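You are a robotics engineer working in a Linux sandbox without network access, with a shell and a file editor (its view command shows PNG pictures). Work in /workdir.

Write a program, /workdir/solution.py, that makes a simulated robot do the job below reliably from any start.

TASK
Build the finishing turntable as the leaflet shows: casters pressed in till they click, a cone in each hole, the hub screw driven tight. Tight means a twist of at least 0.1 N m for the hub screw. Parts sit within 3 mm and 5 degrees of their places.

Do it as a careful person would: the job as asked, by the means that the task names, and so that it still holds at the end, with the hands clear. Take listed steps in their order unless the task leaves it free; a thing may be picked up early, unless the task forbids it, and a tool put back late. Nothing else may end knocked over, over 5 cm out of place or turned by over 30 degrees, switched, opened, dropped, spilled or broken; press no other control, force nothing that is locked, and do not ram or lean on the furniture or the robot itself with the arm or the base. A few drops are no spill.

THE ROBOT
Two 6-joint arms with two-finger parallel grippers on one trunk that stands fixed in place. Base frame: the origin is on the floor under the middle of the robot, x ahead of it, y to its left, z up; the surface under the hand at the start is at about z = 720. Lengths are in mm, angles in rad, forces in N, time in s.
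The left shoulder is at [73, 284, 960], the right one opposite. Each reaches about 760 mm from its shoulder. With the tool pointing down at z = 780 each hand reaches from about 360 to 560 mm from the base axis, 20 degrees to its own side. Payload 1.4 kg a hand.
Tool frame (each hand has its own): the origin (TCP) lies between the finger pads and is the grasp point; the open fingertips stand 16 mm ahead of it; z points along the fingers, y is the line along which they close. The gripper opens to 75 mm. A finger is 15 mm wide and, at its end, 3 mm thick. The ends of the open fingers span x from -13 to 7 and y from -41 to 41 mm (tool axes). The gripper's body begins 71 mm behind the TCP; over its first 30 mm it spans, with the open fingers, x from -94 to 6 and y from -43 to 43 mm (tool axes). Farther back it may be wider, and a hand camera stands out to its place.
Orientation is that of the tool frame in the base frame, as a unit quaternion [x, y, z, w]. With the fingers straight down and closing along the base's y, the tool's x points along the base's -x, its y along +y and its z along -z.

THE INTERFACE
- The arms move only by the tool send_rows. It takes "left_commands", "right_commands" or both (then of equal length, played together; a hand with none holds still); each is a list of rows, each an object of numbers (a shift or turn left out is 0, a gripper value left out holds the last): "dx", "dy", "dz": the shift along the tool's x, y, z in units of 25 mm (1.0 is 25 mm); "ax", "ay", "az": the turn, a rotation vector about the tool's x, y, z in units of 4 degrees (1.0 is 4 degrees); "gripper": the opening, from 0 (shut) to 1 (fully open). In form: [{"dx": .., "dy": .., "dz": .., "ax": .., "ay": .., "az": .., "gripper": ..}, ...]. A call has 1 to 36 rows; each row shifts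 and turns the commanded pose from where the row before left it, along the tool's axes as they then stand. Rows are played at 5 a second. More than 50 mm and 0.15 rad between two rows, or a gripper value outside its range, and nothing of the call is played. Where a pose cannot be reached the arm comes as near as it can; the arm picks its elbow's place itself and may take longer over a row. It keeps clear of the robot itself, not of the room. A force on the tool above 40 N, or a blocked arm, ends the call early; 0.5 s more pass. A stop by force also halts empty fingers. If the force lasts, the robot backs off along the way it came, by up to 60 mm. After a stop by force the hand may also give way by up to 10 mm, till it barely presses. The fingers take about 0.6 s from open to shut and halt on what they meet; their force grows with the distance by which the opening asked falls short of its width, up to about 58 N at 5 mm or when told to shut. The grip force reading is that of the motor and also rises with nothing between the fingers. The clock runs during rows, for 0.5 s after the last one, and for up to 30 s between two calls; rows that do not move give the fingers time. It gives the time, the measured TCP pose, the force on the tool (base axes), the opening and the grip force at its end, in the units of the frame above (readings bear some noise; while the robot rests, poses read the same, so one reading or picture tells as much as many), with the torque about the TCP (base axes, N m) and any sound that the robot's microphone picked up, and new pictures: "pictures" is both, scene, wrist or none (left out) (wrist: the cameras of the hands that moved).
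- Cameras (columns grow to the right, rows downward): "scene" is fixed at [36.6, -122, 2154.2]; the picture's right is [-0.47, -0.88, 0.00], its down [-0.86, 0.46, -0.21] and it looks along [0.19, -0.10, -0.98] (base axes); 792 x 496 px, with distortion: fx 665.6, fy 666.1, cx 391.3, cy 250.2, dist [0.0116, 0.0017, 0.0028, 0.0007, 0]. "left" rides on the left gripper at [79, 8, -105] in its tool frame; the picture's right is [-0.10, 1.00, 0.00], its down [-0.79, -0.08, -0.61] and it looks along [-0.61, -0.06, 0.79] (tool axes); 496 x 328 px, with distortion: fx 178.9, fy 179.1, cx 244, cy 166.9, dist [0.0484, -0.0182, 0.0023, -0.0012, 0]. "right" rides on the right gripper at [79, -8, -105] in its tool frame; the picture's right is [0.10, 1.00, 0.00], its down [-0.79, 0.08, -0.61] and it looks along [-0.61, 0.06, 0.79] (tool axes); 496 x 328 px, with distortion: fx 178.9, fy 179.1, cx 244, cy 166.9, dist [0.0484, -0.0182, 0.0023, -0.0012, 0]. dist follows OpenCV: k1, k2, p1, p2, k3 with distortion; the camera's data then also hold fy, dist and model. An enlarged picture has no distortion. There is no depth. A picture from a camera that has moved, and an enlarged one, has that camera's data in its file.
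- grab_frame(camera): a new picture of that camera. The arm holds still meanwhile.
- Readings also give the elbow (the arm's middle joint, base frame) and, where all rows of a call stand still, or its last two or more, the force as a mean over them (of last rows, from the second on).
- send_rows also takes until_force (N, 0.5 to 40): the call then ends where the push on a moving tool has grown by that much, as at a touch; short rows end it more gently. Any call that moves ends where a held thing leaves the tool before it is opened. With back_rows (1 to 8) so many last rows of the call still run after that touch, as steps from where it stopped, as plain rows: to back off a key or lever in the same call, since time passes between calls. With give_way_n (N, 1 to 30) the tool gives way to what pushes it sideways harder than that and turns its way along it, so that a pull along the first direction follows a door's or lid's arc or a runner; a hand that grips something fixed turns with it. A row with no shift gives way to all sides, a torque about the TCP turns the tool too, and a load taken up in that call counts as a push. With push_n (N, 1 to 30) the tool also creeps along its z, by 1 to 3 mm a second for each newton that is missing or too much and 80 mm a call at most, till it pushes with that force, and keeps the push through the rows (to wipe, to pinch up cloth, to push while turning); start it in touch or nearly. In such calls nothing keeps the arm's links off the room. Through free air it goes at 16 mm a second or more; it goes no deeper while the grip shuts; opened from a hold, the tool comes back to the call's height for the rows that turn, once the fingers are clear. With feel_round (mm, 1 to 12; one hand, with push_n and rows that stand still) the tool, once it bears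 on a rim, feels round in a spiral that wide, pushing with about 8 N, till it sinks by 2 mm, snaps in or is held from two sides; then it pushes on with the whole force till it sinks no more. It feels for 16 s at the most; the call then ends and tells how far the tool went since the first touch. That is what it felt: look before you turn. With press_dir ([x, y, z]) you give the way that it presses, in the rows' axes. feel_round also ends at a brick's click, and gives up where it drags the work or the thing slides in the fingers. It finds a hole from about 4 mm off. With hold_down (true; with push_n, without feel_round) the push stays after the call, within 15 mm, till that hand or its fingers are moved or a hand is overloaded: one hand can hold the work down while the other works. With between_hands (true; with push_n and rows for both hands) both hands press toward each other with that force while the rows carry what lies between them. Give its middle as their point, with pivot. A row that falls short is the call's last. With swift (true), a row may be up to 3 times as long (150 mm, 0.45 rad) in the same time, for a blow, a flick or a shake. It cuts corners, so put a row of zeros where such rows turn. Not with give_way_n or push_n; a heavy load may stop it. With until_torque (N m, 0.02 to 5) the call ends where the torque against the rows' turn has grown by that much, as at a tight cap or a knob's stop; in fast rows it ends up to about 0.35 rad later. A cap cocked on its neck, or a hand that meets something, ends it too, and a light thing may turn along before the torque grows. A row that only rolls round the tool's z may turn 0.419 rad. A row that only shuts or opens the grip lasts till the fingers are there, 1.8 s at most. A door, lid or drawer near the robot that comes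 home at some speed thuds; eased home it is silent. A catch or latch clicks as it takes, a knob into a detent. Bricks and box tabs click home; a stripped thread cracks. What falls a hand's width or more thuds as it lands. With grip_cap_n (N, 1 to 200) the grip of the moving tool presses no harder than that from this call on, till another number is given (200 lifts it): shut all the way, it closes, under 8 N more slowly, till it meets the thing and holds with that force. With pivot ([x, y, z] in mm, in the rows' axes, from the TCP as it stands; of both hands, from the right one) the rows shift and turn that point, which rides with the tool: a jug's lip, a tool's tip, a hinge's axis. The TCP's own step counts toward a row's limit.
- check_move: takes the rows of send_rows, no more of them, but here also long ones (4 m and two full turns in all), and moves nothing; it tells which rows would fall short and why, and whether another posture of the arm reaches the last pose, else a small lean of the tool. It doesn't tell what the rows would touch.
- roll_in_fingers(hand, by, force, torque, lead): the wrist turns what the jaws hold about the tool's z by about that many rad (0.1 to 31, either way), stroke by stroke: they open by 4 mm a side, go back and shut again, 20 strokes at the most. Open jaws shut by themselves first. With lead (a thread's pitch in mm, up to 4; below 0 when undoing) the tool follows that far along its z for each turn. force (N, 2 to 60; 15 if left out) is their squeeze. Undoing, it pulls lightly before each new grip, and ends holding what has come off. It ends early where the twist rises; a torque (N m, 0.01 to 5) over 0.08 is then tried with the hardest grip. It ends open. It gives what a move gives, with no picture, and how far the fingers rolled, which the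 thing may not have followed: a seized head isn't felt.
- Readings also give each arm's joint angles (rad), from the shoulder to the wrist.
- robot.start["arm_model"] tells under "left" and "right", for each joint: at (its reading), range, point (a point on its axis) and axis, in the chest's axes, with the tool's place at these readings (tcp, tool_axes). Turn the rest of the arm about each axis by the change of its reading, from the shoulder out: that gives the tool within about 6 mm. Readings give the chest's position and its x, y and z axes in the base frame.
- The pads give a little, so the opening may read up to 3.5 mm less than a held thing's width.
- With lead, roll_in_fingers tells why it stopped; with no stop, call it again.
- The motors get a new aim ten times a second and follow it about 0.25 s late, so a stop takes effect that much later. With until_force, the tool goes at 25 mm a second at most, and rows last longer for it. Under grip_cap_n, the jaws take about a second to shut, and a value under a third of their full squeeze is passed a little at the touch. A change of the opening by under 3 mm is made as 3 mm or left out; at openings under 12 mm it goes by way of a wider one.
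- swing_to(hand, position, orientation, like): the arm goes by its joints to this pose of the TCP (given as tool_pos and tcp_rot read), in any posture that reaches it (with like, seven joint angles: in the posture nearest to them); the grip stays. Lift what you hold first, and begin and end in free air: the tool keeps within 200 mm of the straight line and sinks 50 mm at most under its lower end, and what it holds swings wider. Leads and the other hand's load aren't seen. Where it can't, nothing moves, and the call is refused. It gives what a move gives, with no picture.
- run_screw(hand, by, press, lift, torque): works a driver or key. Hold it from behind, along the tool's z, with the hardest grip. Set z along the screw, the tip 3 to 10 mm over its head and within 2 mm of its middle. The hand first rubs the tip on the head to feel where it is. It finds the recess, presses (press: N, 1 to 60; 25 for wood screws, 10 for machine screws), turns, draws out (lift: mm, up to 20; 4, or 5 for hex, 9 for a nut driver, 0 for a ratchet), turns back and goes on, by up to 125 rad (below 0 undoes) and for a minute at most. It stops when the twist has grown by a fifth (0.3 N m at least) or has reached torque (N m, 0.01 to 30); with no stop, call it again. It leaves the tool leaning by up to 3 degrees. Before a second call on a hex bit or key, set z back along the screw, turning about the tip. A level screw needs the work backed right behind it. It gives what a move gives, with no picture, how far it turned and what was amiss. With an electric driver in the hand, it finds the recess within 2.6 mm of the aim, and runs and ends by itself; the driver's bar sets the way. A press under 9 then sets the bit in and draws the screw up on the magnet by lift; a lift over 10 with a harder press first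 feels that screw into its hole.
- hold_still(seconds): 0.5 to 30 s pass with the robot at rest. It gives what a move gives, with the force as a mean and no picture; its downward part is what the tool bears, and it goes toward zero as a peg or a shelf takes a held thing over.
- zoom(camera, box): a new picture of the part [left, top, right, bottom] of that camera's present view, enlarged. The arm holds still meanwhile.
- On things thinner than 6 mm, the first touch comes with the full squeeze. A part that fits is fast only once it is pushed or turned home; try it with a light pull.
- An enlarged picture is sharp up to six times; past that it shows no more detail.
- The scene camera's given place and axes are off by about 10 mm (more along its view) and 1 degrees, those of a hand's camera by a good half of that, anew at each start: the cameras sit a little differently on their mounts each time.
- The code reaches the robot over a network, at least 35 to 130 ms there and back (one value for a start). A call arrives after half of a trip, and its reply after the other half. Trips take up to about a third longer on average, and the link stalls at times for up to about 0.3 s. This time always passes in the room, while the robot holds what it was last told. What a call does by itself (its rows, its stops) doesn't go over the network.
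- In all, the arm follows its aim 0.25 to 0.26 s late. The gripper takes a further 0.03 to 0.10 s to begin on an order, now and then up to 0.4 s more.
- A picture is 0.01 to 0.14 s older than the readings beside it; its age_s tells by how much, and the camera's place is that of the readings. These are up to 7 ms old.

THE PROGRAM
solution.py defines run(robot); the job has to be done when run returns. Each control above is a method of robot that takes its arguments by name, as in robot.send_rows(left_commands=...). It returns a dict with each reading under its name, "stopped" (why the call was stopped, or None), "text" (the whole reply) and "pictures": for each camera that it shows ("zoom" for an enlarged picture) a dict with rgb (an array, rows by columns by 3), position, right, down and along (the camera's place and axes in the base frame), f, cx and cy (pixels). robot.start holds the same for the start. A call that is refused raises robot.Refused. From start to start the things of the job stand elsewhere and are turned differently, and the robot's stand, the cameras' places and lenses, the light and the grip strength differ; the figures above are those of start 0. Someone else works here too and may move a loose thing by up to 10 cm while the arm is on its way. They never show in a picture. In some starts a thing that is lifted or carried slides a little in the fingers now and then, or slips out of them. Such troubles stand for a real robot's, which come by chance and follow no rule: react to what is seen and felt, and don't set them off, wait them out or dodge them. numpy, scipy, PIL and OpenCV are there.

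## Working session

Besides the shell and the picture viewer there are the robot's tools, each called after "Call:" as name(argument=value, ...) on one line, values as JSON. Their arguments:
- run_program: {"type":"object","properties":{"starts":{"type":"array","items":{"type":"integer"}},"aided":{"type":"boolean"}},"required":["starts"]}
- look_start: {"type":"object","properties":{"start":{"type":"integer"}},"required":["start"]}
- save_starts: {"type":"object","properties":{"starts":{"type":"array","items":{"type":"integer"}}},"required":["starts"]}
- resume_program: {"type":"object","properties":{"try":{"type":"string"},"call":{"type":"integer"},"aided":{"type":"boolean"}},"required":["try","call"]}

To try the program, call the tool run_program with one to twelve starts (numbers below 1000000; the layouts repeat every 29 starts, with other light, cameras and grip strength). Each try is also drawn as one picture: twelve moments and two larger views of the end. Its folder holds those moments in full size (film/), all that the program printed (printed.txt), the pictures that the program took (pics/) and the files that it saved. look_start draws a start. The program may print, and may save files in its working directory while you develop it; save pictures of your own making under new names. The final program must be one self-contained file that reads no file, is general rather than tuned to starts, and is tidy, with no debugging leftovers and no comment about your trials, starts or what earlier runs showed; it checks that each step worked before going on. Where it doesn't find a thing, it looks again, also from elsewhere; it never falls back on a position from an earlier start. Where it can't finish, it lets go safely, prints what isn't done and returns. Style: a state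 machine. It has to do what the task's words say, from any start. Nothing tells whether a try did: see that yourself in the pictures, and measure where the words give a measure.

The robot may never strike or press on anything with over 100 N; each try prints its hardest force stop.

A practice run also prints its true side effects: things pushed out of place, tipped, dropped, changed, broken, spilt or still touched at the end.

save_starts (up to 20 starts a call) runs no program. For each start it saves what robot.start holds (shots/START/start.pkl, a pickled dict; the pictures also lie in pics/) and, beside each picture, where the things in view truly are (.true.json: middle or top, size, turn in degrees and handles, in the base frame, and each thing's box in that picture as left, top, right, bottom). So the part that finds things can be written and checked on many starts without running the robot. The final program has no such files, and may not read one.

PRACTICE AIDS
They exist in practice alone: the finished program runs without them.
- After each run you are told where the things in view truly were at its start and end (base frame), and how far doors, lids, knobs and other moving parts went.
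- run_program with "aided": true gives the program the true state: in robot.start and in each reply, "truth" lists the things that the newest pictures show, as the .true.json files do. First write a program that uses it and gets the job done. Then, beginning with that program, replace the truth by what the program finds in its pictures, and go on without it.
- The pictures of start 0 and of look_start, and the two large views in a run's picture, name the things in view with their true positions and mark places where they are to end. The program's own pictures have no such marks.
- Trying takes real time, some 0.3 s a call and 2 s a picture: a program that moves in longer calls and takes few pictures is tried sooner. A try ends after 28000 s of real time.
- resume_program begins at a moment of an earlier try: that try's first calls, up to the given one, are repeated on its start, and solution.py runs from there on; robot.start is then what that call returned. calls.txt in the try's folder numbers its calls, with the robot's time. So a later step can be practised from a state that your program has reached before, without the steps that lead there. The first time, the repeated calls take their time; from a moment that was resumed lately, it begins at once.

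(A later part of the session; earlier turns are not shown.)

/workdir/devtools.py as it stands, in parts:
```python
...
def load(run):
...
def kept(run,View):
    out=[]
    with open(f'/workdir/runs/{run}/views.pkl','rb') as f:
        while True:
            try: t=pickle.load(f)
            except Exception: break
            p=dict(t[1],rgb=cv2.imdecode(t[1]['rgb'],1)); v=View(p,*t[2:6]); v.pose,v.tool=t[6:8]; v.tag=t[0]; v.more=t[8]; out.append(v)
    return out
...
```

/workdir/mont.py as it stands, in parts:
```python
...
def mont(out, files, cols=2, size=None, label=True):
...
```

```bash
cd /workdir && cat src/h_scene.py src/i_parts.py
```

```text
# ---------------------------------------------------------------- what lies where

class Thing:
    def __init__(self, shape, pose):
        self.shape, self.pose = shape, pose

    @property
    def middle(self):
        return carry(self.pose, self.shape.middle)[0]

    def hulls(self):
        return self.shape.hulls(self.pose)

    def distance(self, points):
        return self.shape.distance(carry(inverse(self.pose), points))


class Raster:
    """A square grid over the table; rows run along x and columns along y."""

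    LOW, HIGH = np.array([100.0, -880.0]), np.array([900.0, 720.0])

    def __init__(self, cell):
        self.cell = cell
        self.shape = tuple(((self.HIGH - self.LOW) / cell).astype(int))

    def points(self, z):
        return grid(*[low + self.cell * np.arange(n) for low, n in zip(self.LOW, self.shape)], [z]).reshape(self.shape + (3,))

    def index(self, points):
        cells = np.clip(np.rint((points[..., :2] - self.LOW) / self.cell), 0, np.array(self.shape) - 1).astype(int)
        return cells[..., 0], cells[..., 1]

    def fill(self, image, points, value):
        corners = np.rint((points[:, 1::-1] - self.LOW[::-1]) / self.cell * 8).astype(np.int32)
        return cv2.fillConvexPoly(image, cv2.convexHull(corners), float(value), shift=3)

    def seen_from(self, view, image, z):
        """The image, laid out level at height z, as the view's camera would see it."""
        axes = np.array([[0, self.cell, self.LOW[0]], [self.cell, 0, self.LOW[1]], [0, 0, z]]) - np.outer(view.eye, [0, 0, 1])
        lens = np.array([[view.focal, 0, view.centre[0]], [0, view.focal, view.centre[1]], [0, 0, 1]])
        return cv2.warpPerspective(image, lens @ view.pose[:3, :3].T @ axes, view.rgb.shape[1::-1], flags=cv2.INTER_NEAREST)


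FINE, COARSE = Raster(1.0), Raster(4.0)


def disc(radius):
    return cv2.getStructuringElement(cv2.MORPH_ELLIPSE, (2 * int(round(radius)) + 1,) * 2)


def from_above(views, z, colour):
    """For each cell of the coarse raster at height z: how well it is seen, and the vote for a colour."""
    points = COARSE.points(z)
    seen, votes = np.zeros(COARSE.shape), np.zeros(COARSE.shape)
    for view in views:
        uv, scale = view.project(points), view.scale(points)
        weight = view.open_at(uv) * (scale < 50) * np.minimum(scale, 1.5) * unit(view.eye - points)[..., 2] ** 4
        seen += weight
        votes += weight * sample(view.colours()[..., colour].copy(), uv)
    return seen, votes / np.maximum(seen, 1e-9)


class Scene:
    """The wooden things and the driver (fixtures), the loose parts, and the parts already fitted."""

    SHELF = ((-200, -600, 833), (170, 600, 893))

    def __init__(self):
        self.fixtures, self.loose, self.fitted, self.arms = {}, [], [], {}
        self.ground = np.full(FINE.shape, TABLE, np.float32)
        self.crowded, self.clutter = np.zeros(COARSE.shape, bool), np.full(COARSE.shape, TABLE)
        self.wall = Raster.LOW[1]

    def distance(self, points, skip=()):
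        """How far points are from everything but the things to skip; exact only up to 50 mm."""
        nearest = np.minimum.reduce([points[..., 2] - self.clutter[COARSE.index(points)], points[..., 1] - self.wall,
                                     box_distance(points, *self.SHELF)])
        low, high = points.reshape(-1, 3).min(0), points.reshape(-1, 3).max(0)
        for thing in [*self.fixtures.values(), *self.loose, *self.fitted, *self.arms.values()]:
            middle, reach = thing.middle, thing.shape.extent + 50
            if thing not in skip and box_distance(middle, low, high) < reach:
                close = ((points - middle) ** 2).sum(-1) < reach ** 2
                nearest[close] = np.minimum(nearest[close], thing.distance(points[close]))
        return nearest

    def set_fixture(self, shape, pose):
        """Note a fixture's pose, and lay out anew the heights at which parts can rest."""
        self.fixtures[shape] = Thing(shape, pose)
        self.ground[:] = TABLE
        for thing in sorted(self.fixtures.values(), key=lambda thing: thing.middle[2]):
            thing.shape.emboss(self.ground, thing.pose)

    def covered(self, things, margin):
        """The cells of the coarse raster that lie under these things or within a margin of them."""
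        mask = np.zeros(COARSE.shape, np.uint8)
        for hull in (hull for thing in things for hull in thing.hulls()):
            COARSE.fill(mask, hull, 1)
        return cv2.dilate(mask, disc(margin / COARSE.cell)) > 0

    def map_clutter(self, views):
        """Mark as crowded all that is neither table nor kit: the floor, the wall, the leaflet and other kits.
        The deeper in such a patch, the taller it may be."""
        seen, brown = from_above(views, TABLE + 5, BROWN)
        foreign = (((brown < 0.35) | (seen < 0.01)) & ~self.covered(self.fixtures.values(), 12)).astype(np.uint8)
        broad = cv2.morphologyEx(foreign, cv2.MORPH_OPEN, disc(6))
        self.crowded = cv2.morphologyEx(broad, cv2.MORPH_CLOSE, disc(10)) > 0
        self.crowded &= ~self.covered(self.fixtures.values(), 12)
        near, far = COARSE.index(np.array([[290, 0], [560, 0]]))[0]
        standing = self.crowded.astype(np.uint8)
        standing[:near] = standing[near]
        depth = COARSE.cell * cv2.distanceTransform(standing, cv2.DIST_L2, 5)
        self.clutter = TABLE + np.minimum(45 * cv2.dilate(standing, disc(1)) + 2 * depth, 300)
        self.wall = COARSE.LOW[1] + COARSE.cell * np.median(standing[near:far].argmin(1)) - 75

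    def ground_at(self, points):
        return self.ground[FINE.index(points)]

    def dropped(self, solid, spots):
        """Poses of a part let down onto the ground; a spot is its middle's x and y, its heading and its tilt."""
        poses = leaning(np.c_[spots[:, :2], np.zeros(len(spots))], spots[:, 2], spots[:, 3]) @ shift(z=-solid.height / 2)
        skin = carry(poses, solid.skin)
        poses[:, 2, 3] += (self.ground_at(skin) - skin[..., 2]).max(1)
        return poses

    def holes(self):
        plates = [thing for thing in self.fixtures.values() if isinstance(thing.shape, Plate)]
        spots = [carry(t.pose, np.array([(x, y, 0) for x, y, *_ in [*t.shape.holes, *t.shape.pillars]])) for t in plates]
        return np.concatenate(spots + [np.zeros((0, 3))])[:, :2]
# ---------------------------------------------------------------- finding the small parts

class Evidence:
    """What one view says for and against a part at each pixel, given the fixtures."""

    ODD = WOOD + 1

    def __init__(self, view, scene):
        self.view = view
        plates = [thing for thing in scene.fixtures.values() if isinstance(thing.shape, Plate)]
        maps = view.colours([thing.hulls()[:1] for thing in plates])
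        self.floor = np.full(view.rgb.shape[:2], TABLE, np.float32)
        for z in np.r_[np.arange(TABLE + 3, 800, 3), np.arange(800, min(view.eye[2] - 20, scene.ground.max()), 10)]:
            self.floor[FINE.seen_from(view, scene.ground, z) >= z] = z
        plain = np.maximum(maps[..., BARE], maps[..., WOOD] * (1 - maps[..., STEEL]) * (1 - maps[..., YELLOW]))
        self.votes = np.dstack([2 * maps - 1, 0.3 - 0.4 * plain])
        self.free = view.clear.copy()
        self.free[:2], self.free[-2:], self.free[:, :2], self.free[:, -2:] = 0, 0, 0, 0
        for thing in scene.fixtures.values():
            self.explain(thing.hulls()[1:] if thing in plates else thing.hulls(), 2.0)
        for thing in scene.fitted:
            self.explain(thing.hulls())

    def explain(self, hulls, margin=1.0):
        """Pixels within these outlines no longer speak for or against another part."""
        for hull in hulls:
            scale = self.view.scale(hull.mean(0))
            if scale < 50:
                self.free[cv2.dilate(self.view.paint(self.view.blank(), [hull]), disc(margin * scale)) > 0] = 0

    def sees(self, point, slack=0.0):
        uv = self.view.project(point)
        return bool(self.view.scale(point) < 50 and (uv > -slack).all() and (uv < self.view.size + slack).all())

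    def worth(self, point):
        """How well this view shows a point."""
        column, row = np.clip(self.view.project(point), 0, self.view.size - 1).astype(int)
        shown = self.sees(point, -15 * self.view.scale(point)) and self.view.clear[row, column] and self.floor[row, column] < point[2] + 5
        return self.view.scale(point) * unit(self.view.eye - point)[2] * (1.0 if shown else 0.3)

    def weigh(self, solid, poses):
        """The area (mm2) that speaks for each of many poses less that against it, and the area that tells."""
        view = self.view
        eyes = carry(inverse(poses), view.eye[None])[:, 0]
        back = unit(eyes - solid.middle)
        facing = back @ solid.normals.T
        local = carry(inverse(view.pose) @ poses, solid.points)
        uv = local[..., :2] * (view.focal / np.maximum(local[..., 2:], 1)) + view.centre
        column, row = np.moveaxis(np.clip(uv + 0.5, 0, view.size - 1).astype(int), -1, 0)
        height = poses[:, 2, :3] @ solid.points.T + poses[:, 2, 3:]
        weight = np.maximum(facing, 0) * solid.areas_seen(eyes) * self.free[row, column] * (height > self.floor[row, column] - 2)
        votes = self.votes[row, column, solid.colours]
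        if solid.metal:
            mirrored = 2 * facing * (poses[:, 2, :3] @ solid.normals.T) - (poses[:, 2, :3] * back).sum(1)[:, None]
            dim, odd = (mirrored < 0.2) & (solid.colours != DARK), self.votes[row, column, self.ODD]
            votes = np.where(dim, np.maximum(odd, 0.5 * votes) / 0.4, np.maximum(votes, 2 * odd - 0.9))
            weight = weight * np.where(dim, 0.4, 1)
        return (weight * votes).sum(-1), weight.sum(-1)

    def seeds(self, colour):
        """Points on the ground under unexplained patches of a colour."""
        patches = ((self.votes[..., colour] > -0.2) & (self.free > 0)).astype(np.uint8)
        patches = cv2.morphologyEx(patches, cv2.MORPH_CLOSE, disc(1))
        count, labels, stats, middles = cv2.connectedComponentsWithStats(patches)
        for label in range(1, count):
            pixels = np.argwhere(labels == label)[:, ::-1] if stats[label, 4] >= 6 else None
            if pixels is None:
                continue
            points = self.view.at_height(pixels, self.floor[labels == label][:, None] + 12)
            area = len(pixels) / self.view.scale(points.mean(0)) ** 2
            if 20 < area < 3500:
                cells = np.unique(np.rint((points - points.mean(0))[:, :2] / 30), axis=0, return_inverse=True)[1].ravel()
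                for cell in np.nonzero(np.bincount(cells) > len(points) * min(150 / area, 0.3))[0]:
                    yield points[cells == cell].mean(0)

    def halo(self, thing):
        """The share of a part's surroundings that has the part's colour too."""
        scale = self.view.scale(thing.middle)
        inside = self.view.paint(self.view.blank(), thing.hulls())
        around = (cv2.dilate(inside, disc(6 * scale)) > cv2.dilate(inside, disc(2.5 * scale))) & (self.free > 0)
        return (self.votes[..., thing.shape.colour][around] > 0).sum(), around.sum()


class Guess(Thing):
    """A part's likeliest pose near a point. Its gain is the area that speaks for it, edges included,
    and its agreement that area's share of the whole."""

    RESTING, PROPPED = spread_matrix((0.3, 0.3, 15), (3, 3, 1)), spread_matrix(12, 3)

    def __init__(self, solid, seed, scene, evidence):
        evidence = sorted((e for e in evidence if e.sees(seed, 10)), key=lambda e: -e.worth(seed))
        self.shape, self.scene, self.evidence, self.gain, self.agreement = solid, scene, evidence[:4], 0.0, 0.0
        level = np.ptp(scene.ground_at(seed + np.r_[ring(solid.extent / 2, 0, 12), ring(0.8 * solid.extent, 0, 20)])) < 2
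        tilts = solid.rests if level else sorted({*solid.rests, *range(20, 180, 28)})
        turns = np.concatenate([grid([0] if tilt % 180 == 0 else range(0, 360, 30), [tilt]) for tilt in tilts])
        holes = scene.holes()
        starts = [np.array([*hole, 0, 0]) for hole in holes[length(holes - seed[:2]) < 25]]
        spots = np.array([self.centred(seed, *turned) for turned in turns] + starts)
        gains = self.rate(scene.dropped(solid, spots))[0]
        if gains.max() > 0:
            order = [k for k in np.argsort(-gains) if (gains[spots[:, 3] == spots[k, 3]] > gains[k]).sum() < 3]
            chosen = {*order[:6], *np.nonzero(spots[:, 3] % 180 == 0)[0]}
            self.gain, self.pose, self.edge_gain = max((self.polish(spots[k], level) for k in chosen), key=lambda trial: trial[0])
            self.review()

    def centred(self, seed, heading, tilt):
        """The spot at which a part so turned has its bulk on the seed's line of sight."""
        pose = self.scene.dropped(self.shape, np.array([[*seed[:2], heading, tilt]]))[0]
        bulk, middle = carry(pose, np.r_[self.shape.bulk, self.shape.middle])
        sight = np.mean([(e.view.eye - seed) / (e.view.eye - seed)[2] for e in self.evidence], axis=0)
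        return np.r_[(seed + sight * (bulk[2] - seed[2]) + middle - bulk)[:2], heading, tilt]

    def rate(self, poses):
        gain, area, total = np.zeros(len(poses)), np.zeros(len(poses)), 1e-9
        for evidence in self.evidence:
            weight = min(evidence.view.scale(place(poses[0])), 3.0)
            more, seen = evidence.weigh(self.shape, poses)
            gain, area, total = gain + weight * more, area + weight * seen, total + weight
        resting = abs(tilt_of(poses)[:, None] - self.shape.rests).min(1) < 2
        return (gain - np.where(resting, 0, 0.06) * area) / total, area / total

    def polish(self, spot, level):
        """Improve a spot by colour and then by edges; gives the gain, the pose and the edges' part of the gain."""
        moves = np.r_[np.zeros((1, 4)), np.diag([1, 1, 4, 0 if level else 3]), np.diag([-1, -1, -4, 0 if level else -3])]
        for size in (4, 4, 4, 2, 2, 2, 1, 1, 1):
            gains = self.rate(self.scene.dropped(self.shape, spot + size * moves))[0]
            spot = spot + size * moves[gains.argmax()]
        prior = self.RESTING if spot[3] in self.shape.rests else self.PROPPED
        fit = fit_pose(self.shape, self.scene.dropped(self.shape, spot[None])[0], [e.view for e in self.evidence[:2]], prior,
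                       (2.5, 1.5, 1.0))
        edge_gain = 5 * fit.count * (fit.support - 0.35)
        return self.rate(fit.pose[None])[0][0] + edge_gain, fit.pose, edge_gain

    def review(self):
        (gain,), (area,) = self.rate(self.pose[None])
        alike, around = np.sum([evidence.halo(self) for evidence in self.evidence] + [(0, 1)], 0)
        self.gain = gain + min(self.edge_gain, max(gain, 0)) - area * 1.5 * max(alike / around - 0.1, 0)
        self.agreement = self.gain / (area + 0.015 * self.shape.areas.sum())


def find_parts(scene, evidence, wanted, near=None, radius=np.inf):
    """The parts that best explain the views, at most so many of each kind as wanted."""
    guesses, found = [], []
    for colour in {solid.colour for solid in wanted}:
        seeds = []
        for seed in (seed for e in evidence for seed in e.seeds(colour)):
            if (near is None or length((seed - near)[:2]) < radius) and not scene.crowded[COARSE.index(seed)] \
                    and all(length((seed - other)[:2]) > 9 for other in seeds):
                seeds.append(seed)
        guesses += [Guess(solid, seed, scene, evidence) for seed in seeds for solid in wanted if solid.colour == colour]
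    while True:
        guesses = [guess for guess in guesses
                   if guess.agreement > 0.15 and wanted[guess.shape] > sum(part.shape is guess.shape for part in found)]
        if not guesses:
            return found
        best = max(guesses, key=lambda guess: guess.gain * guess.agreement)
        found.append(best)
        for one in best.evidence:
            one.explain(best.hulls())
        guesses = [guess for guess in guesses if best.distance(guess.middle[None])[0] > 3]
        for guess in guesses:
            if length(guess.middle - best.middle) < 80:
                guess.review()
```

```bash
cd /workdir && cat src/j_pilot.py src/k_cell.py; cat exp/common.py exp/e9.py dev/rec.py build.py devtools.py data.py
```

```text
# ---------------------------------------------------------------- finding ways for an arm

class Trouble(Exception):
    """A step didn't work out; the text says what was seen or felt."""


class Pilot(Arm):
    """An arm that keeps clear of what the scene holds."""

    def __init__(self, robot, hand, calibration, scene):
        super().__init__(robot, hand, calibration)
        self.scene = scene
        self.parked = joints_for(self.side, hand_pose([300, 370 * self.side, 1060], 0, 20))

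    def forearm(self, q):
        points = joint_frames(self.side, q)[0]
        return points[..., 3:4, :] + (points[..., 2:3, :] - points[..., 3:4, :]) * np.linspace(0, 1, 6)[:, None]

    def note_place(self):
        """Enter this arm in the scene, for the other one to keep clear of."""
        hand = np.array([[-12, 0, -15, 50], [-44, 0, -80, 85], [-44, 0, -170, 50], [80, 0, -115, 35]], float)
        spheres = [np.c_[carry(self.pose, hand[:, :3]), hand[:, 3]], np.c_[self.forearm(self.q), np.full(6, 50)]]
        self.scene.arms[self.hand] = Thing(Balls(np.concatenate(spheres)), np.eye(4))

    def clearance(self, q, opening, skip=(), held=None):
        """How far the hand, the forearm and a held thing are from anything else, at joint angles (n x 6)."""
        spheres, skip = FINGERS.spheres(opening), [*skip, self.scene.arms.get(self.hand)]
        if held:
            spheres = np.r_[spheres, np.c_[carry(held.pose, held.shape.spheres[:, :3]), held.shape.spheres[:, 3]]]
        hand = self.scene.distance(carry(self.tool(q), spheres[:, :3]), skip) - spheres[:, 3]
        return np.minimum(hand.min(-1), self.scene.distance(self.forearm(q), skip).min(-1) - 45)

    def reaches(self, T, room=0.06):
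        """Joint angles for poses, and which of them are truly within reach."""
        q = self.joints(T)
        return q, (joint_room(q) > room) & (length(place(self.tool(q)) - place(T)) < 1.0)

    def between(self, a, b):
        step = step_between(forward(self.side, a), forward(self.side, b))
        span = max(length(step[3:]) / 42, length(step[:3]) / 0.125, abs(b - a).max() / 0.125)
        return a + eased(span)[:, None] * (b - a)

    def escape(self, q, height):
        """A path from joint angles to a pose that much higher, drawn in where the arm is too short."""
        T = self.tool(q)
        inward = unit((shoulder(self.side) - place(T)) * [1, 1, 0])
        for draw in (0.0, 0.3, 0.7, 1.2):
            for rise in (1.0, 0.7):
                path, fine = self.reaches(straight(T, shift(*height * (draw * inward + [0, 0, rise])) @ T), 0.0)
                if fine.all():
                    return path
        return np.array([q])

    def route(self, goal, opening):
        """The lowest way to the goal's joint angles that keeps clear, and by how much it does."""
        ends = np.array([self.q, goal])
        tight = self.clearance(ends, opening, held=self.held)
        heights, best = place(self.tool(ends))[:, 2], None
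        for level in [0, *range(810, 1200, 45)]:
            up, down = (self.escape(q, level - z) if level > z + 10 else np.array([q]) for q, z in zip(ends, heights))
            path = np.concatenate([up[len(up) < 2:], self.between(up[-1], down[-1]), down[-2::-1], [goal]])
            dense = np.concatenate([path, (path[1:] + path[:-1]) / 2])
            gone = length(place(self.tool(dense))[:, None] - place(self.tool(ends)))
            needed = np.minimum((np.minimum(tight, 30) - 3 + 0.25 * np.maximum(gone - 25, 0)).min(1), 28)
            spare = (self.clearance(dense, opening, held=self.held) - needed).min()
            if best is None or spare > best[1]:
                best = path, spare
            if spare >= 0:
                break
        return best

    def travel(self, goal, opening=None):
        """Go round all obstacles to the goal's joint angles."""
        path, spare = self.route(goal, max(self.opening, opening or 0))
        if spare < -15:
            raise Trouble(f"the {self.hand} arm has no clear way")
        stopped = self.follow(path, opening)["stopped"]
        self.note_place()
        if stopped:
            raise Trouble(f"the {self.hand} arm was stopped on its way: {stopped}")

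    def park(self):
        if abs(self.q - self.parked).max() > 0.1:
            self.travel(self.parked)

    def viewpoint(self, target, distance, slant=25.0, unlike=(), margin=25.0, skip=()):
        """Joint angles and cost of the best pose to see a point from about that far and at that slant from
        the vertical, if possible from another direction than the views that it should be unlike."""
        bearing = np.degrees(np.arctan2(*(target - shoulder(self.side))[1::-1]))
        yaw, pitch, stretch = grid(bearing + np.arange(-100, 101, 20), np.arange(-25, 66, 10), [1, 1.3, 1.7, 2.3]).T
        T = hand_pose(np.zeros(3), yaw, pitch)
        camera = place(inverse(self.calibration.tool_in_camera(self.hand)))
        sight = T[:, :3, :3] @ [-0.26, 0, 0.966]
        T = placed(T, target - sight * distance * stretch[:, None] - T[:, :3, :3] @ camera)
        q, fine = self.reaches(T)
        cost = abs(np.degrees(np.arccos(np.minimum(-sight[:, 2], 1))) - slant) / 15 + 2.5 * np.log(stretch) + 0.4 * abs(q - self.q).max(1)
        for view in unlike:
            cost += np.maximum(40 - np.degrees(np.arccos(np.clip(sight @ unit(target - view.eye), -1, 1))), 0) / 7
        for k in [k for k in np.argsort(cost) if fine[k]][:60]:
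            line = target - sight[k] * np.arange(35, distance * stretch[k] - 20, 12)[:, None]
            if self.scene.distance(line, [*skip, self.scene.arms.get(self.hand)]).min() > 8 \
                    and self.clearance(q[k:k + 1], self.opening, held=self.held)[0] > margin:
                return q[k], cost[k]
        return None, np.inf
# ---------------------------------------------------------------- the robot at its table

class Cell:
    """Both arms and all that they know of the table."""

    STATIONS = ((300, 380, -3), (420, 300, 8), (500, 380, 20), (500, 130, 20), (390, 80, 13), (300, 150, -2))
    STATION_HEIGHT, TILES = 1005, ((28, 0, 244, 143), (244, 0, 460, 143))
    HOLED = (BASE, PLATTER, CASTER_TRAY, CONE_TRAY)

    def __init__(self, robot):
        start = robot.start
        self.robot, self.scene = robot, Scene()
        self.calibration = Calibration({hand: inverse(read_pose(start, hand)) @ picture_pose(start["pictures"][hand])
                                        for hand in SIDES})
        self.arms = {hand: Pilot(robot, hand, self.calibration, self.scene) for hand in SIDES}
        self.survey = []

    def other(self, arm):
        return self.arms["left" if arm.hand == "right" else "right"]

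    def sweep(self, height=0.0):
        """Pictures of the whole table from high above it."""
        views = []
        for arm in self.arms.values():
            self.other(arm).park()
            for x, y, pitch in self.STATIONS:
                pose = hand_pose([x, y * arm.side, self.STATION_HEIGHT + height], 0, pitch)
                arm.follow(arm.between(arm.q, joints_for(arm.side, pose)), arm.FULL_OPENING)
                views += [arm.picture(tile) for tile in self.TILES]
            arm.park()
        return views

    def view_of(self, arm, target, distance, radius, opening=None, **wishes):
        """A picture of a point from a well-chosen place, or None if the arm has none."""
        q = arm.viewpoint(target, distance, **wishes)[0]
        if q is None:
            return None
        arm.travel(q, opening)
        return arm.look(target, radius)

    def calibrate(self, views):
        """Learn the arms' errors from the plates that these views show, and place those plates in the scene."""
        calibration = self.calibration
        self.survey += views
        for view in views:
            calibration.locate(view)
            holes = find_holes(view, TABLE + 18)
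            for plate in self.HOLED:
                fit = find_plate(plate, view, holes, TABLE)
                if fit:
                    calibration.add(view, plate, fit)
        calibration.solve()
        for view in self.survey:
            calibration.locate(view)
        for plate, spot in calibration.latest.items():
            self.scene.set_fixture(plate, calibration.spots[spot])

    def place_fixtures(self):
        """Find the trays and the driver in the survey, and map what else stands about."""
        scene = self.scene
        for tray in (CASTER_TRAY, CONE_TRAY, HUB_TRAY):
            if tray not in self.calibration.latest:
                scene.fixtures.pop(tray, None)
                pose = find_board(tray, self.survey, scene.covered(scene.fixtures.values(), 4))
                if pose is not None:
                    scene.set_fixture(tray, pose)
        for shape, pose in zip((BLOCK, DRIVER), find_driver(self.survey) or ()):
            scene.set_fixture(shape, pose)
        scene.map_clutter(self.survey)

    def study_base(self):
        """Look at the base with both hands from several sides, which ties the arms to each other."""
        target = carry(self.scene.fixtures[BASE].pose, BASE.hole(0)[None] * [0, 0, 1])[0]
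        for arm in self.arms.values():
            views = []
            for slant, opening in ((30, 42), (30, 20), (45, 68), (10, 75)):
                view = self.view_of(arm, target, 320, 125, opening, slant=slant, unlike=views, margin=60)
                views += [view] if view else []
            arm.park()
            self.calibration.find_fingers(arm.hand, views)
            self.calibrate(views)
NAMES={'painting cone':CONE,'ball caster':CASTER,'bronze sleeve':SLEEVE,'hub washer':WASHER}
SHAPES={s.name:s for s in (BASE,PLATTER,CASTER_TRAY,CONE_TRAY,HUB_TRAY,BLOCK,DRIVER,*KIT)}
def save_cell(c,name='cell.pkl'):
    cal=c.calibration; sc=c.scene; L=lambda ts:[(t.shape.name,t.pose) for t in ts]
    _pk.dump((cal.values,cal.fingers,cal.nominal,L(sc.fixtures.values()),L(sc.loose),L(sc.fitted),sc.crowded,sc.clutter,sc.wall),open(name,'wb'))
def setup(robot):
    c=Cell(robot); t0=_time.process_time()
    for a in c.arms.values(): a.swing(a.parked); a.note_place()
    c.calibrate(c.sweep()); c.place_fixtures(); print('swept',robot.t,_time.process_time()-t0,[s.name for s in c.scene.fixtures])
    c.study_base(); c.place_fixtures(); cal=c.calibration
    G=np.array([step_between(cal.spots[s],cal.camera(h,q,pl)@Z) for h,q,pl,s,Z,I in cal.sightings])
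    print('calibrated',robot.t,_time.process_time()-t0,[(h[0],s) for h,q,pl,s,Z,I in cal.sightings].__repr__().translate({ord(k):None for k in "(',) "}),np.degrees(G[:,:3]).std(0),G[:,3:].std(0),'wall',c.scene.wall,len(c.scene.fixtures))
    for v in c.survey: keep('survey',v)
    save_cell(c); return c
def truth_frame(c,truth):
    t={t['name']:t for t in truth}; A=np.array([complex(*t['turntable '+n]['centre'][:2]) for n in('base','platter')])
    B=np.array([complex(*place(c.scene.fixtures[s].pose)[:2]) for s in(BASE,PLATTER)]); f=(B[1]-B[0])/(A[1]-A[0])
    return shift(B[0].real,B[0].imag)@turn(2,np.angle(f))@shift(-A[0].real,-A[0].imag)
import json,os,glob
def go(robot):
    c=setup(robot); n=int(os.getcwd().split('start')[-1])%29
    tr=_pk.load(open('/workdir/truths.pkl','rb'))[n]; F=truth_frame(c,tr); sc=c.scene; todo=[]
    for t in tr:
        if t['name'] in NAMES:
            s=NAMES[t['name']]; p=carry(F,np.array([t['centre']]))[0]
            th=Thing(s,leaning(p,t['yaw'],t['tilt'])@shift(z=-s.height/2)); th.t=t; sc.loose.append(th)
    seen=set()
    for th in sc.loose:
        key=(th.shape.name,th.t['tilt']>5,th.middle[2]>750)
        if key in seen and th.middle[0]<640: continue
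        seen.add(key); P=th.middle; a=c.arms['left' if P[1]>0 else 'right']; c.other(a).park(); V=[]
        for d,r in ((230,85),(200,45)):
            v=c.view_of(a,P,d,r,50,slant=30,unlike=V,skip=[th])
            if v: V.append(v); keep('close',v,name=th.shape.name,at=P,tilt=th.t['tilt'])
        print(key,P.round(),[(round(length(v.eye-P)),round(np.degrees(np.arccos(unit(v.eye-P)[2])))) for v in V],robot.t)
    for a in c.arms.values(): a.park()
# ---- development harness
import pickle as _pk, sys as _sys, time as _time, traceback as _tb
np.set_printoptions(precision=2, suppress=True, linewidth=200)
class Recorder:
    def __init__(s, robot):
        s._r = robot; s.Refused = robot.Refused; s.start = robot.start; s.n = 0; s.t = 0.0; s.truth = robot.start.get('truth')
        s._f = open('log.pkl', 'wb'); _pk.dump(('start', {}, robot.start), s._f)
    def __getattr__(s, name):
        fn = getattr(s._r, name)
        def call(**k):
            try: r = fn(**k)
            except s.Refused as e:
                _pk.dump((name, k, str(e)), s._f); s._f.flush(); print('REFUSED', name, e); raise
            s.n += 1; s.t = r.get('time_s', s.t); s.last = r
            if 'truth' in r and r['truth']: s.truth = r['truth']
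            d = dict(r)
            if 'pictures' in d: d['pictures'] = {c: dict(p, rgb=cv2.imencode('.png', p['rgb'])[1]) for c, p in r['pictures'].items()}
            _pk.dump((name, k, d), s._f); s._f.flush()
            return r
        return call
def extra(reply):
    keys=('time_s','left_','right_','chest','truth')
    return ' | '.join(l for l in reply['text'].split('\n') if not l.startswith(keys))
def keep(tag, view, **more):
    with open('views.pkl','ab') as f:
        _pk.dump((tag, dict(rgb=cv2.imencode('.png', view.rgb)[1], f=view.focal, cx=view.centre[0], cy=view.centre[1]), view.hand, view.q, view.play, view.opening, view.pose, view.tool, more), f)
def run(robot):
    _sys.stdout=open('out.txt','w',buffering=1)
    robot=Recorder(robot)
    try: go(robot)
    except Exception: _tb.print_exc(file=_sys.stdout)
import sys,glob
from devtools import source
s=source()
if len(sys.argv)>1: s+='\n\n'+open('dev/rec.py').read()+''.join('\n\n'+open(f).read() for f in sys.argv[1:])
open('solution.py','w').write(s); compile(s,'solution.py','exec'); print(len(s.split('\n')),'lines')
import pickle, cv2, numpy as np, glob
from mont import mont
np.set_printoptions(precision=2,suppress=True,linewidth=200)
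def source(): return '\n\n'.join(open(f).read() for f in sorted(glob.glob('/workdir/src/*.py')))
def load(run):
    out=[]
    with open(f'/workdir/runs/{run}/log.pkl','rb') as f:
        while True:
            try: n,k,r=pickle.load(f)
            except Exception: break
            if n!='start' and isinstance(r,dict):
                for p in r.get('pictures',{}).values(): p['rgb']=cv2.imdecode(p['rgb'],1)
            out.append((n,k,r))
    return out
def kept(run,View):
    out=[]
    with open(f'/workdir/runs/{run}/views.pkl','rb') as f:
        while True:
            try: t=pickle.load(f)
            except Exception: break
            p=dict(t[1],rgb=cv2.imdecode(t[1]['rgb'],1)); v=View(p,*t[2:6]); v.pose,v.tool=t[6:8]; v.tag=t[0]; v.more=t[8]; out.append(v)
    return out
def replay(run,ns):
    "yields call index, hand, order, q, previous q, reply, kwargs while the command is known"
    g=lambda n: ns[n]; R=g('Rotation'); cmd={}; prev={}
    for i,(n,k,r) in enumerate(load(run)):
        if isinstance(r,str) or n=='start': continue
        hs=[]
        if n=='swing_to': h=k['hand']; cmd[h]=g('forward')(g('SIDES')[h],np.delete(k['like'],2)); hs=[h]
        if n=='run_screw': cmd.pop(k['hand'],None)
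        if n=='send_rows':
            for h in g('SIDES'):
                if h+'_commands' in k and h in cmd:
                    if r['stopped'] or 'push_n' in k: del cmd[h]; continue
                    for row in k[h+'_commands']:
                        cmd[h]=cmd[h]@g('nudged')(np.eye(4),np.r_[np.radians([row.get(a,0)*4 for a in('ax','ay','az')]),[row.get(a,0)*25 for a in('dx','dy','dz')]])
                    hs.append(h)
        for h in hs:
            s=g('SIDES')[h]; q=g('joints_for')(s,g('read_pose')(r,h)); yield i,h,g('joints_for')(s,cmd[h]),q,prev.get(h,q),r,k; prev[h]=q
from devtools import *
exec(source())
import pickle as _pk,time as _time,os,sys,time
exec(open('/workdir/exp/common.py').read())
class Fake: pass
def start_of(run):
    with open(f'/workdir/runs/{run}/log.pkl','rb') as f: return pickle.load(f)[2]
def blank_cell(run):
    r=Fake(); r.start=start_of(run); return Cell(r)
def load_cell(run,name='cell.pkl'):
    c=blank_cell(run); cal=c.calibration; sc=c.scene
    cal.values,cal.fingers,_,fx,lo,fi,sc.crowded,sc.clutter,sc.wall=pickle.load(open(f'/workdir/runs/{run}/{name}','rb'))
    for n,T in fx: sc.set_fixture(SHAPES[n],T)
    sc.loose=[Thing(SHAPES[n],T) for n,T in lo]; sc.fitted=[Thing(SHAPES[n],T) for n,T in fi]
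    return c
RUNS=['013_start11']+sorted(os.path.basename(r) for r in glob.glob('/workdir/runs/014*'))
TRUTH=pickle.load(open('/workdir/truths.pkl','rb'))
def draw(v,things,k=1,col=(255,255,0)):
    im=cv2.resize(np.ascontiguousarray(v.rgb[...,::-1]),None,fx=k,fy=k)
    for t in things:
        if v.scale(t.middle)<50:
            for u in t.shape.edges(v,t.pose).seen(v,t.pose)[1]:
                if abs(u).max()<3000: cv2.circle(im,tuple(np.rint((u+.5)*k-.5).astype(int)),1,col,-1)
    return im
```

View /workdir/start0/pics/000_scene.png

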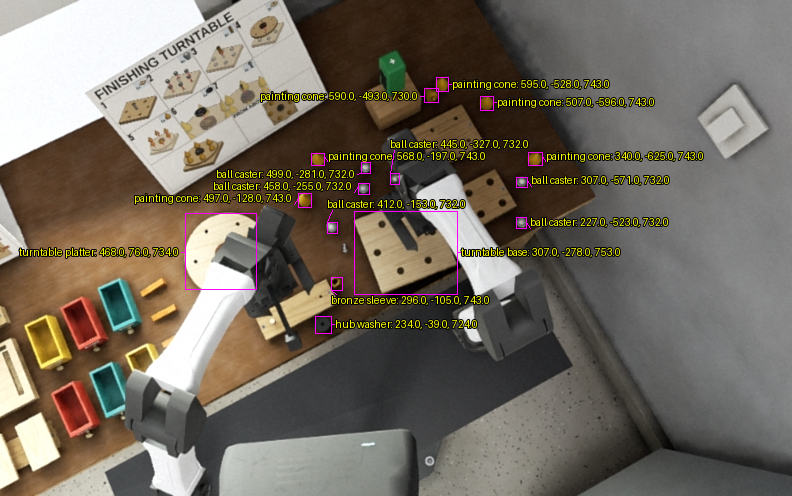

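```bash
cd /workdir && cat t8.py show.py o.sh mont.py; python - <<'E'
import pickle
T=pickle.load(open('truths.pkl','rb'))
for n in (0,11):
    print(n)
    for t in T[n]: print('  ',t['name'],t.get('centre'),t.get('size'),t.get('yaw'),t.get('tilt'))
E
```

```text
from data import *
def truth_things(c,run):
    n=int(run.split('start')[1])%29; tr=TRUTH[n]; cal=c.calibration; t={t['name']:t for t in tr}
    P=place(c.scene.fixtures[PLATTER].pose); B=c.scene.fixtures[BASE].pose
    if n==22: F=shift(P[0]-t['turntable platter']['centre'][0],P[1]-t['turntable platter']['centre'][1])
    else: F=truth_frame(c,tr)
    out=[]
    for t in tr:
        if t['name'] in NAMES:
            s=NAMES[t['name']]; p=carry(F,np.array([t['centre']]))[0]; th=Thing(s,leaning(p,0,t['tilt'])@shift(z=-s.height/2)); th.t=t; out.append(th)
    return out
def crop(v,things,P,r=45,size=200):
    k=size/(2*r*v.scale(P)); im=draw(v,things,k); u=v.project(P)*k
    return cv2.getRectSubPix(im,(size,size),(float(u[0]),float(u[1])))
if __name__=='__main__':
  ims=[]; N=0; A={}
  for run in RUNS:
    c=load_cell(run); sc=c.scene; V=[v for v in kept(run,View) if v.tag=='close']; TT=truth_things(c,run)
    for v in V: c.calibration.locate(v)
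    for v in V:
        P=v.more['at']; th=min((t for t in TT if t.shape.name==v.more['name']),key=lambda t:length(t.middle-P)); u=v.project(th.middle); m=22*v.scale(th.middle)
        if length(th.middle-P)>25 or (u<m).any() or (u>v.size-m).any(): continue
        t0=time.time(); parts=find_parts(sc,[Evidence(v,sc)],KIT,th.middle,35); dt=time.time()-t0; N+=1
        p=min(parts,key=lambda p:length(p.middle-th.middle),default=None)
        bad=p is None or p.shape is not th.shape or length(p.middle-th.middle)>10 or abs(tilt_of(p.pose)-th.t['tilt'])>10
        if p and not bad: A.setdefault(p.shape.name,[]).append(p.agreement)
        if bad: print(run,th.shape.name,th.t['tilt'],'->',p and f'{p.shape.name} t{tilt_of(p.pose):.0f} {(p.middle-th.middle).round()} a={p.agreement:.2f}',len(parts),f'{dt:.1f}s'); ims.append(crop(v,parts,th.middle,35,160))
  print(N,{k:np.percentile(a,[0,10,50]) for k,a in A.items()})
  mont('view/a.png',ims[:40],8,(160,160))
import sys
from devtools import *
exec(source())
run=sys.argv[1]; tags=sys.argv[2].split(','); cols=int(sys.argv[3]) if len(sys.argv)>3 else 4
ims=[]
for v in kept(run,View):
    if v.tag in tags or (tags==['-'] and v.tag!='survey'):
        im=np.ascontiguousarray(v.rgb[...,::-1]); cv2.putText(im,v.tag,(4,14),0,.5,(0,255,255)); ims.append(im)
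if len(sys.argv)>4: ims=eval('ims['+sys.argv[4]+']')
mont('view/a.png',ims,cols,(420,274))
sed 's/  */ /g; s/\(\.[0-9]\)[0-9]*/\1/g; s/| right joints allow[^]]*]//; s/| left joints allow[^]]*]//' runs/$1/out.txt | cut -c1-${2:-400}
import sys, cv2, numpy as np
def mont(out, files, cols=2, size=None, label=True):
    ims=[]
    for f in files:
        im=cv2.imread(f) if isinstance(f,str) else f.copy()
        if size is None: size=(im.shape[1],im.shape[0])
        s=min(size[0]/im.shape[1],size[1]/im.shape[0])
        im=cv2.resize(im,None,fx=s,fy=s,interpolation=cv2.INTER_AREA if s<1 else cv2.INTER_CUBIC)
        c=np.zeros((size[1],size[0],3),np.uint8); c[:min(im.shape[0],size[1]),:min(im.shape[1],size[0])]=im[:size[1],:size[0]]
        if label and isinstance(f,str): cv2.putText(c,f.split('/')[-1][:-4],(4,14),0,0.45,(0,255,255),1)
        ims.append(c)
    while len(ims)%cols: ims.append(np.zeros_like(ims[0]))
    cv2.imwrite(out,np.vstack([np.hstack(ims[i:i+cols]) for i in range(0,len(ims),cols)]))
if __name__=='__main__':
    out=sys.argv[1]; cols=int(sys.argv[2]); w=int(sys.argv[3]); files=sys.argv[4:]
    im=cv2.imread(files[0]); mont(out,files,cols,(w,int(w*im.shape[0]/im.shape[1])))
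0
   turntable base [307.0, -278.0, 753.0] [172.0, 172.0, 67.0] -97.0 0
   bronze sleeve [296.0, -105.0, 743.0] [20.0, 20.0, 46.0] -159.0 0
   turntable platter [468.0, 76.0, 734.0] [184.0, 184.0, 28.0] 76.0 0
   hub washer [234.0, -39.0, 724.0] [34.0, 34.0, 9.0] 177.0 0
   painting cone [497.0, -128.0, 743.0] [28.0, 28.0, 46.0] -64.0 0
   painting cone [590.0, -493.0, 730.0] [28.0, 28.0, 46.0] 121.0 115
   painting cone [595.0, -528.0, 743.0] [28.0, 28.0, 46.0] 140.0 0
   painting cone [568.0, -197.0, 743.0] [28.0, 28.0, 46.0] 105.0 0
   painting cone [507.0, -596.0, 743.0] [28.0, 28.0, 46.0] 40.0 0
   painting cone [340.0, -625.0, 743.0] [28.0, 28.0, 46.0] 41.0 0
   ball caster [307.0, -571.0, 732.0] [22.0, 22.0, 24.0] -16.0 0
   ball caster [412.0, -153.0, 732.0] [22.0, 22.0, 24.0] 96.0 0
   ball caster [458.0, -255.0, 732.0] [22.0, 22.0, 24.0] 107.0 0
   ball caster [445.0, -327.0, 732.0] [22.0, 22.0, 24.0] 103.0 0
   ball caster [499.0, -281.0, 732.0] [22.0, 22.0, 24.0] 5.0 0
   ball caster [227.0, -523.0, 732.0] [22.0, 22.0, 24.0] -143.0 0
11
   turntable base [518.0, 102.0, 753.0] [172.0, 172.0, 67.0] -179.0 0
   bronze sleeve [250.0, 181.0, 743.0] [20.0, 20.0, 46.0] -91.0 0
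   turntable platter [438.0, 353.0, 734.0] [184.0, 184.0, 28.0] -50.0 0
   hub washer [254.0, 380.0, 735.0] [34.0, 34.0, 9.0] -127.0 42
   painting cone [307.0, 84.0, 743.0] [28.0, 28.0, 46.0] -165.0 0
   painting cone [390.0, 113.0, 743.0] [28.0, 28.0, 46.0] 27.0 0
   painting cone [381.0, -5.0, 743.0] [28.0, 28.0, 46.0] -177.0 0
   painting cone [406.0, -326.0, 743.0] [28.0, 28.0, 46.0] 118.0 0
   painting cone [492.0, -261.0, 743.0] [28.0, 28.0, 46.0] -24.0 0
   painting cone [396.0, -144.0, 743.0] [28.0, 28.0, 46.0] -22.0 0
   ball caster [438.0, -33.0, 732.0] [22.0, 22.0, 24.0] -40.0 0
   ball caster [343.0, -289.0, 732.0] [22.0, 22.0, 24.0] -66.0 0
   ball caster [363.0, 181.0, 732.0] [22.0, 22.0, 24.0] -22.0 0
   ball caster [241.0, 37.0, 732.0] [22.0, 22.0, 24.0] -123.0 0
   ball caster [571.0, -247.0, 732.0] [22.0, 22.0, 24.0] -123.0 0
   ball caster [247.0, -297.0, 732.0] [22.0, 22.0, 24.0] 132.0 0
```

```bash
cd /workdir && ls exp bak bak/* | head -60; grep -n "def settle" -A28 -r exp bak | head -80; cat an2.py | head -40
```

```text
bak:
src_2250

bak/src_2250:
a_geometry.py
c_view.py
d_shapes.py
e_calibration.py
f_plates.py
g_arm.py

exp:
common.py
e2.py
e3.py
e4.py
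e5.py
e6.py
e7.py
e8.py
e9.py
lib0.py
from an1 import *
res=pickle.load(open('view/pnp.pkl','rb'))
def joints(h,q):
    s=SIDE[h]; P=[np.array([60,300*s,960.])]; A=[np.array([0,0,-s])]
    R=rz(-s*q[0]); p=P[0]+R@[20,0,0]; P.append(p); A.append(R[:,1])
    R=R@ry(q[1]); p=p+R@[0,0,UPPER]; P.append(p); A.append(R[:,1])
    R=R@ry(q[2]-np.pi/2); p=p+R@[245,0,60]; P.append(p); A.append(R[:,1])
    R=R@ry(q[3]-np.pi/2); p=p+R@[0,0,-WRIST]; P.append(p); A.append(s*R[:,0])
    R=R@rx(s*(q[4]-np.pi/2)); P.append(p); A.append(s*R[:,2])
    return np.array(P),np.array(A),p-R[:,2]*70
def grav(h,q):
    P,A,g=joints(h,q); ms=[((P[1]+P[2])/2,1.47,1),((P[2]+P[3])/2,0.98,2),((P[3]+P[4])/2,0.47,3),(P[4],0.4,4),(g,0.6,5)]
    return np.array([sum(A[j]@np.cross(c-P[j],[0,0,-9.81*m])/1000 for c,m,k in ms if k>=j) for j in range(6)])
def ana(s,use,verbose=False):
    st,_=pickle.load(open(f'runs/007_start{s}/log.pkl','rb'))
    C={n:np.array(truth(st,n)[0]['centre']) for n in('base','platter')}; C['base'][2]=740; C['platter'][2]=732
    D=[]
    for h in SIDE:
        for d in res[s,h]:
            p=np.array(d['l'][h+'_tool_pos']); R=Rot.from_quat(d['l'][h+'_tcp_rot']).as_matrix(); q=ik(h,p,R)
            D.append(dict(d,h=h,q=q,g=grav(h,q),lag=np.tanh((ik(h,*d['cmd'])-q)/0.004),mR=R.T@d['R0'],mp=R.T@(d['p0']-p)))
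    M={h:(Rot.from_matrix([d['mR'] for d in D if d['h']==h]).mean().as_matrix(),np.mean([d['mp'] for d in D if d['h']==h],0)) for h in SIDE}
    def f(x,raw=False):
        out=[]
        for d in D:
            h=d['h']; y=x[:36] if h=='left' else x[36:72]; k=72+(0 if d['name']=='base' else 5)
            q=d['q']+y[:6]
            if 'g' in use: q=q+y[12:18]*d['g']
            if 'b' in use: q=q+y[18:24]*d['lag']
            if 's' in use: q=q+y[18:24]*np.tanh(d['g']/0.03)
            if 'k' in use: q=q+y[30:36]*(d['q']-[0,0.5,1.4,1,1.57,0])
            p,R=fk(h,q); Rc=R@Rot.from_rotvec(y[6:9]).as_matrix()@M[h][0]; pc=p+R@(M[h][1]+y[9:12]*1000)
            if 'w' in use:
                W=Rot.from_rotvec(y[24:27]).as_matrix(); o=np.array([60,300*SIDE[h],920]); Rc=W@Rc; pc=W@(pc-o)+o+y[27:30]*1000
            c=C[d['name']]; c2=c+x[k:k+3]*1000
            out.append(np.r_[np.degrees(Rot.from_matrix(rz(x[k+3])@d['R']@Rc.T).as_rotvec())/0.15,(Rc@(d['R'].T@(c-d['p'])*(1+x[k+4]))+pc-c2)/0.4])
        if raw: return np.array(out)*([.15]*3+[.4]*3)
        sg=np.r_[[.05]*6,[.01]*3,[.005]*3,[.01]*6,[.01]*6,[.01]*3,[.005]*3,[.02]*6]
        return np.r_[np.ravel(out),x/np.r_[sg,sg,[.0003,.0003,.0005,.01,.02],[.0003,.0003,.0005,.3,.02]]]
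    x=np.zeros(82)
```

```bash
cd /workdir && python - <<'E'
from data import *
ims=[]
for run in ('014_start0','014_start17','013_start11'):
    V=[v for v in kept(run,View) if v.tag=='close']
    for v in V[1::2][:4]:
        ims.append(np.ascontiguousarray(v.rgb[...,::-1]))
mont('view/a.png',ims[:12],4,(420,278))
E
```

```text
(no output)
```

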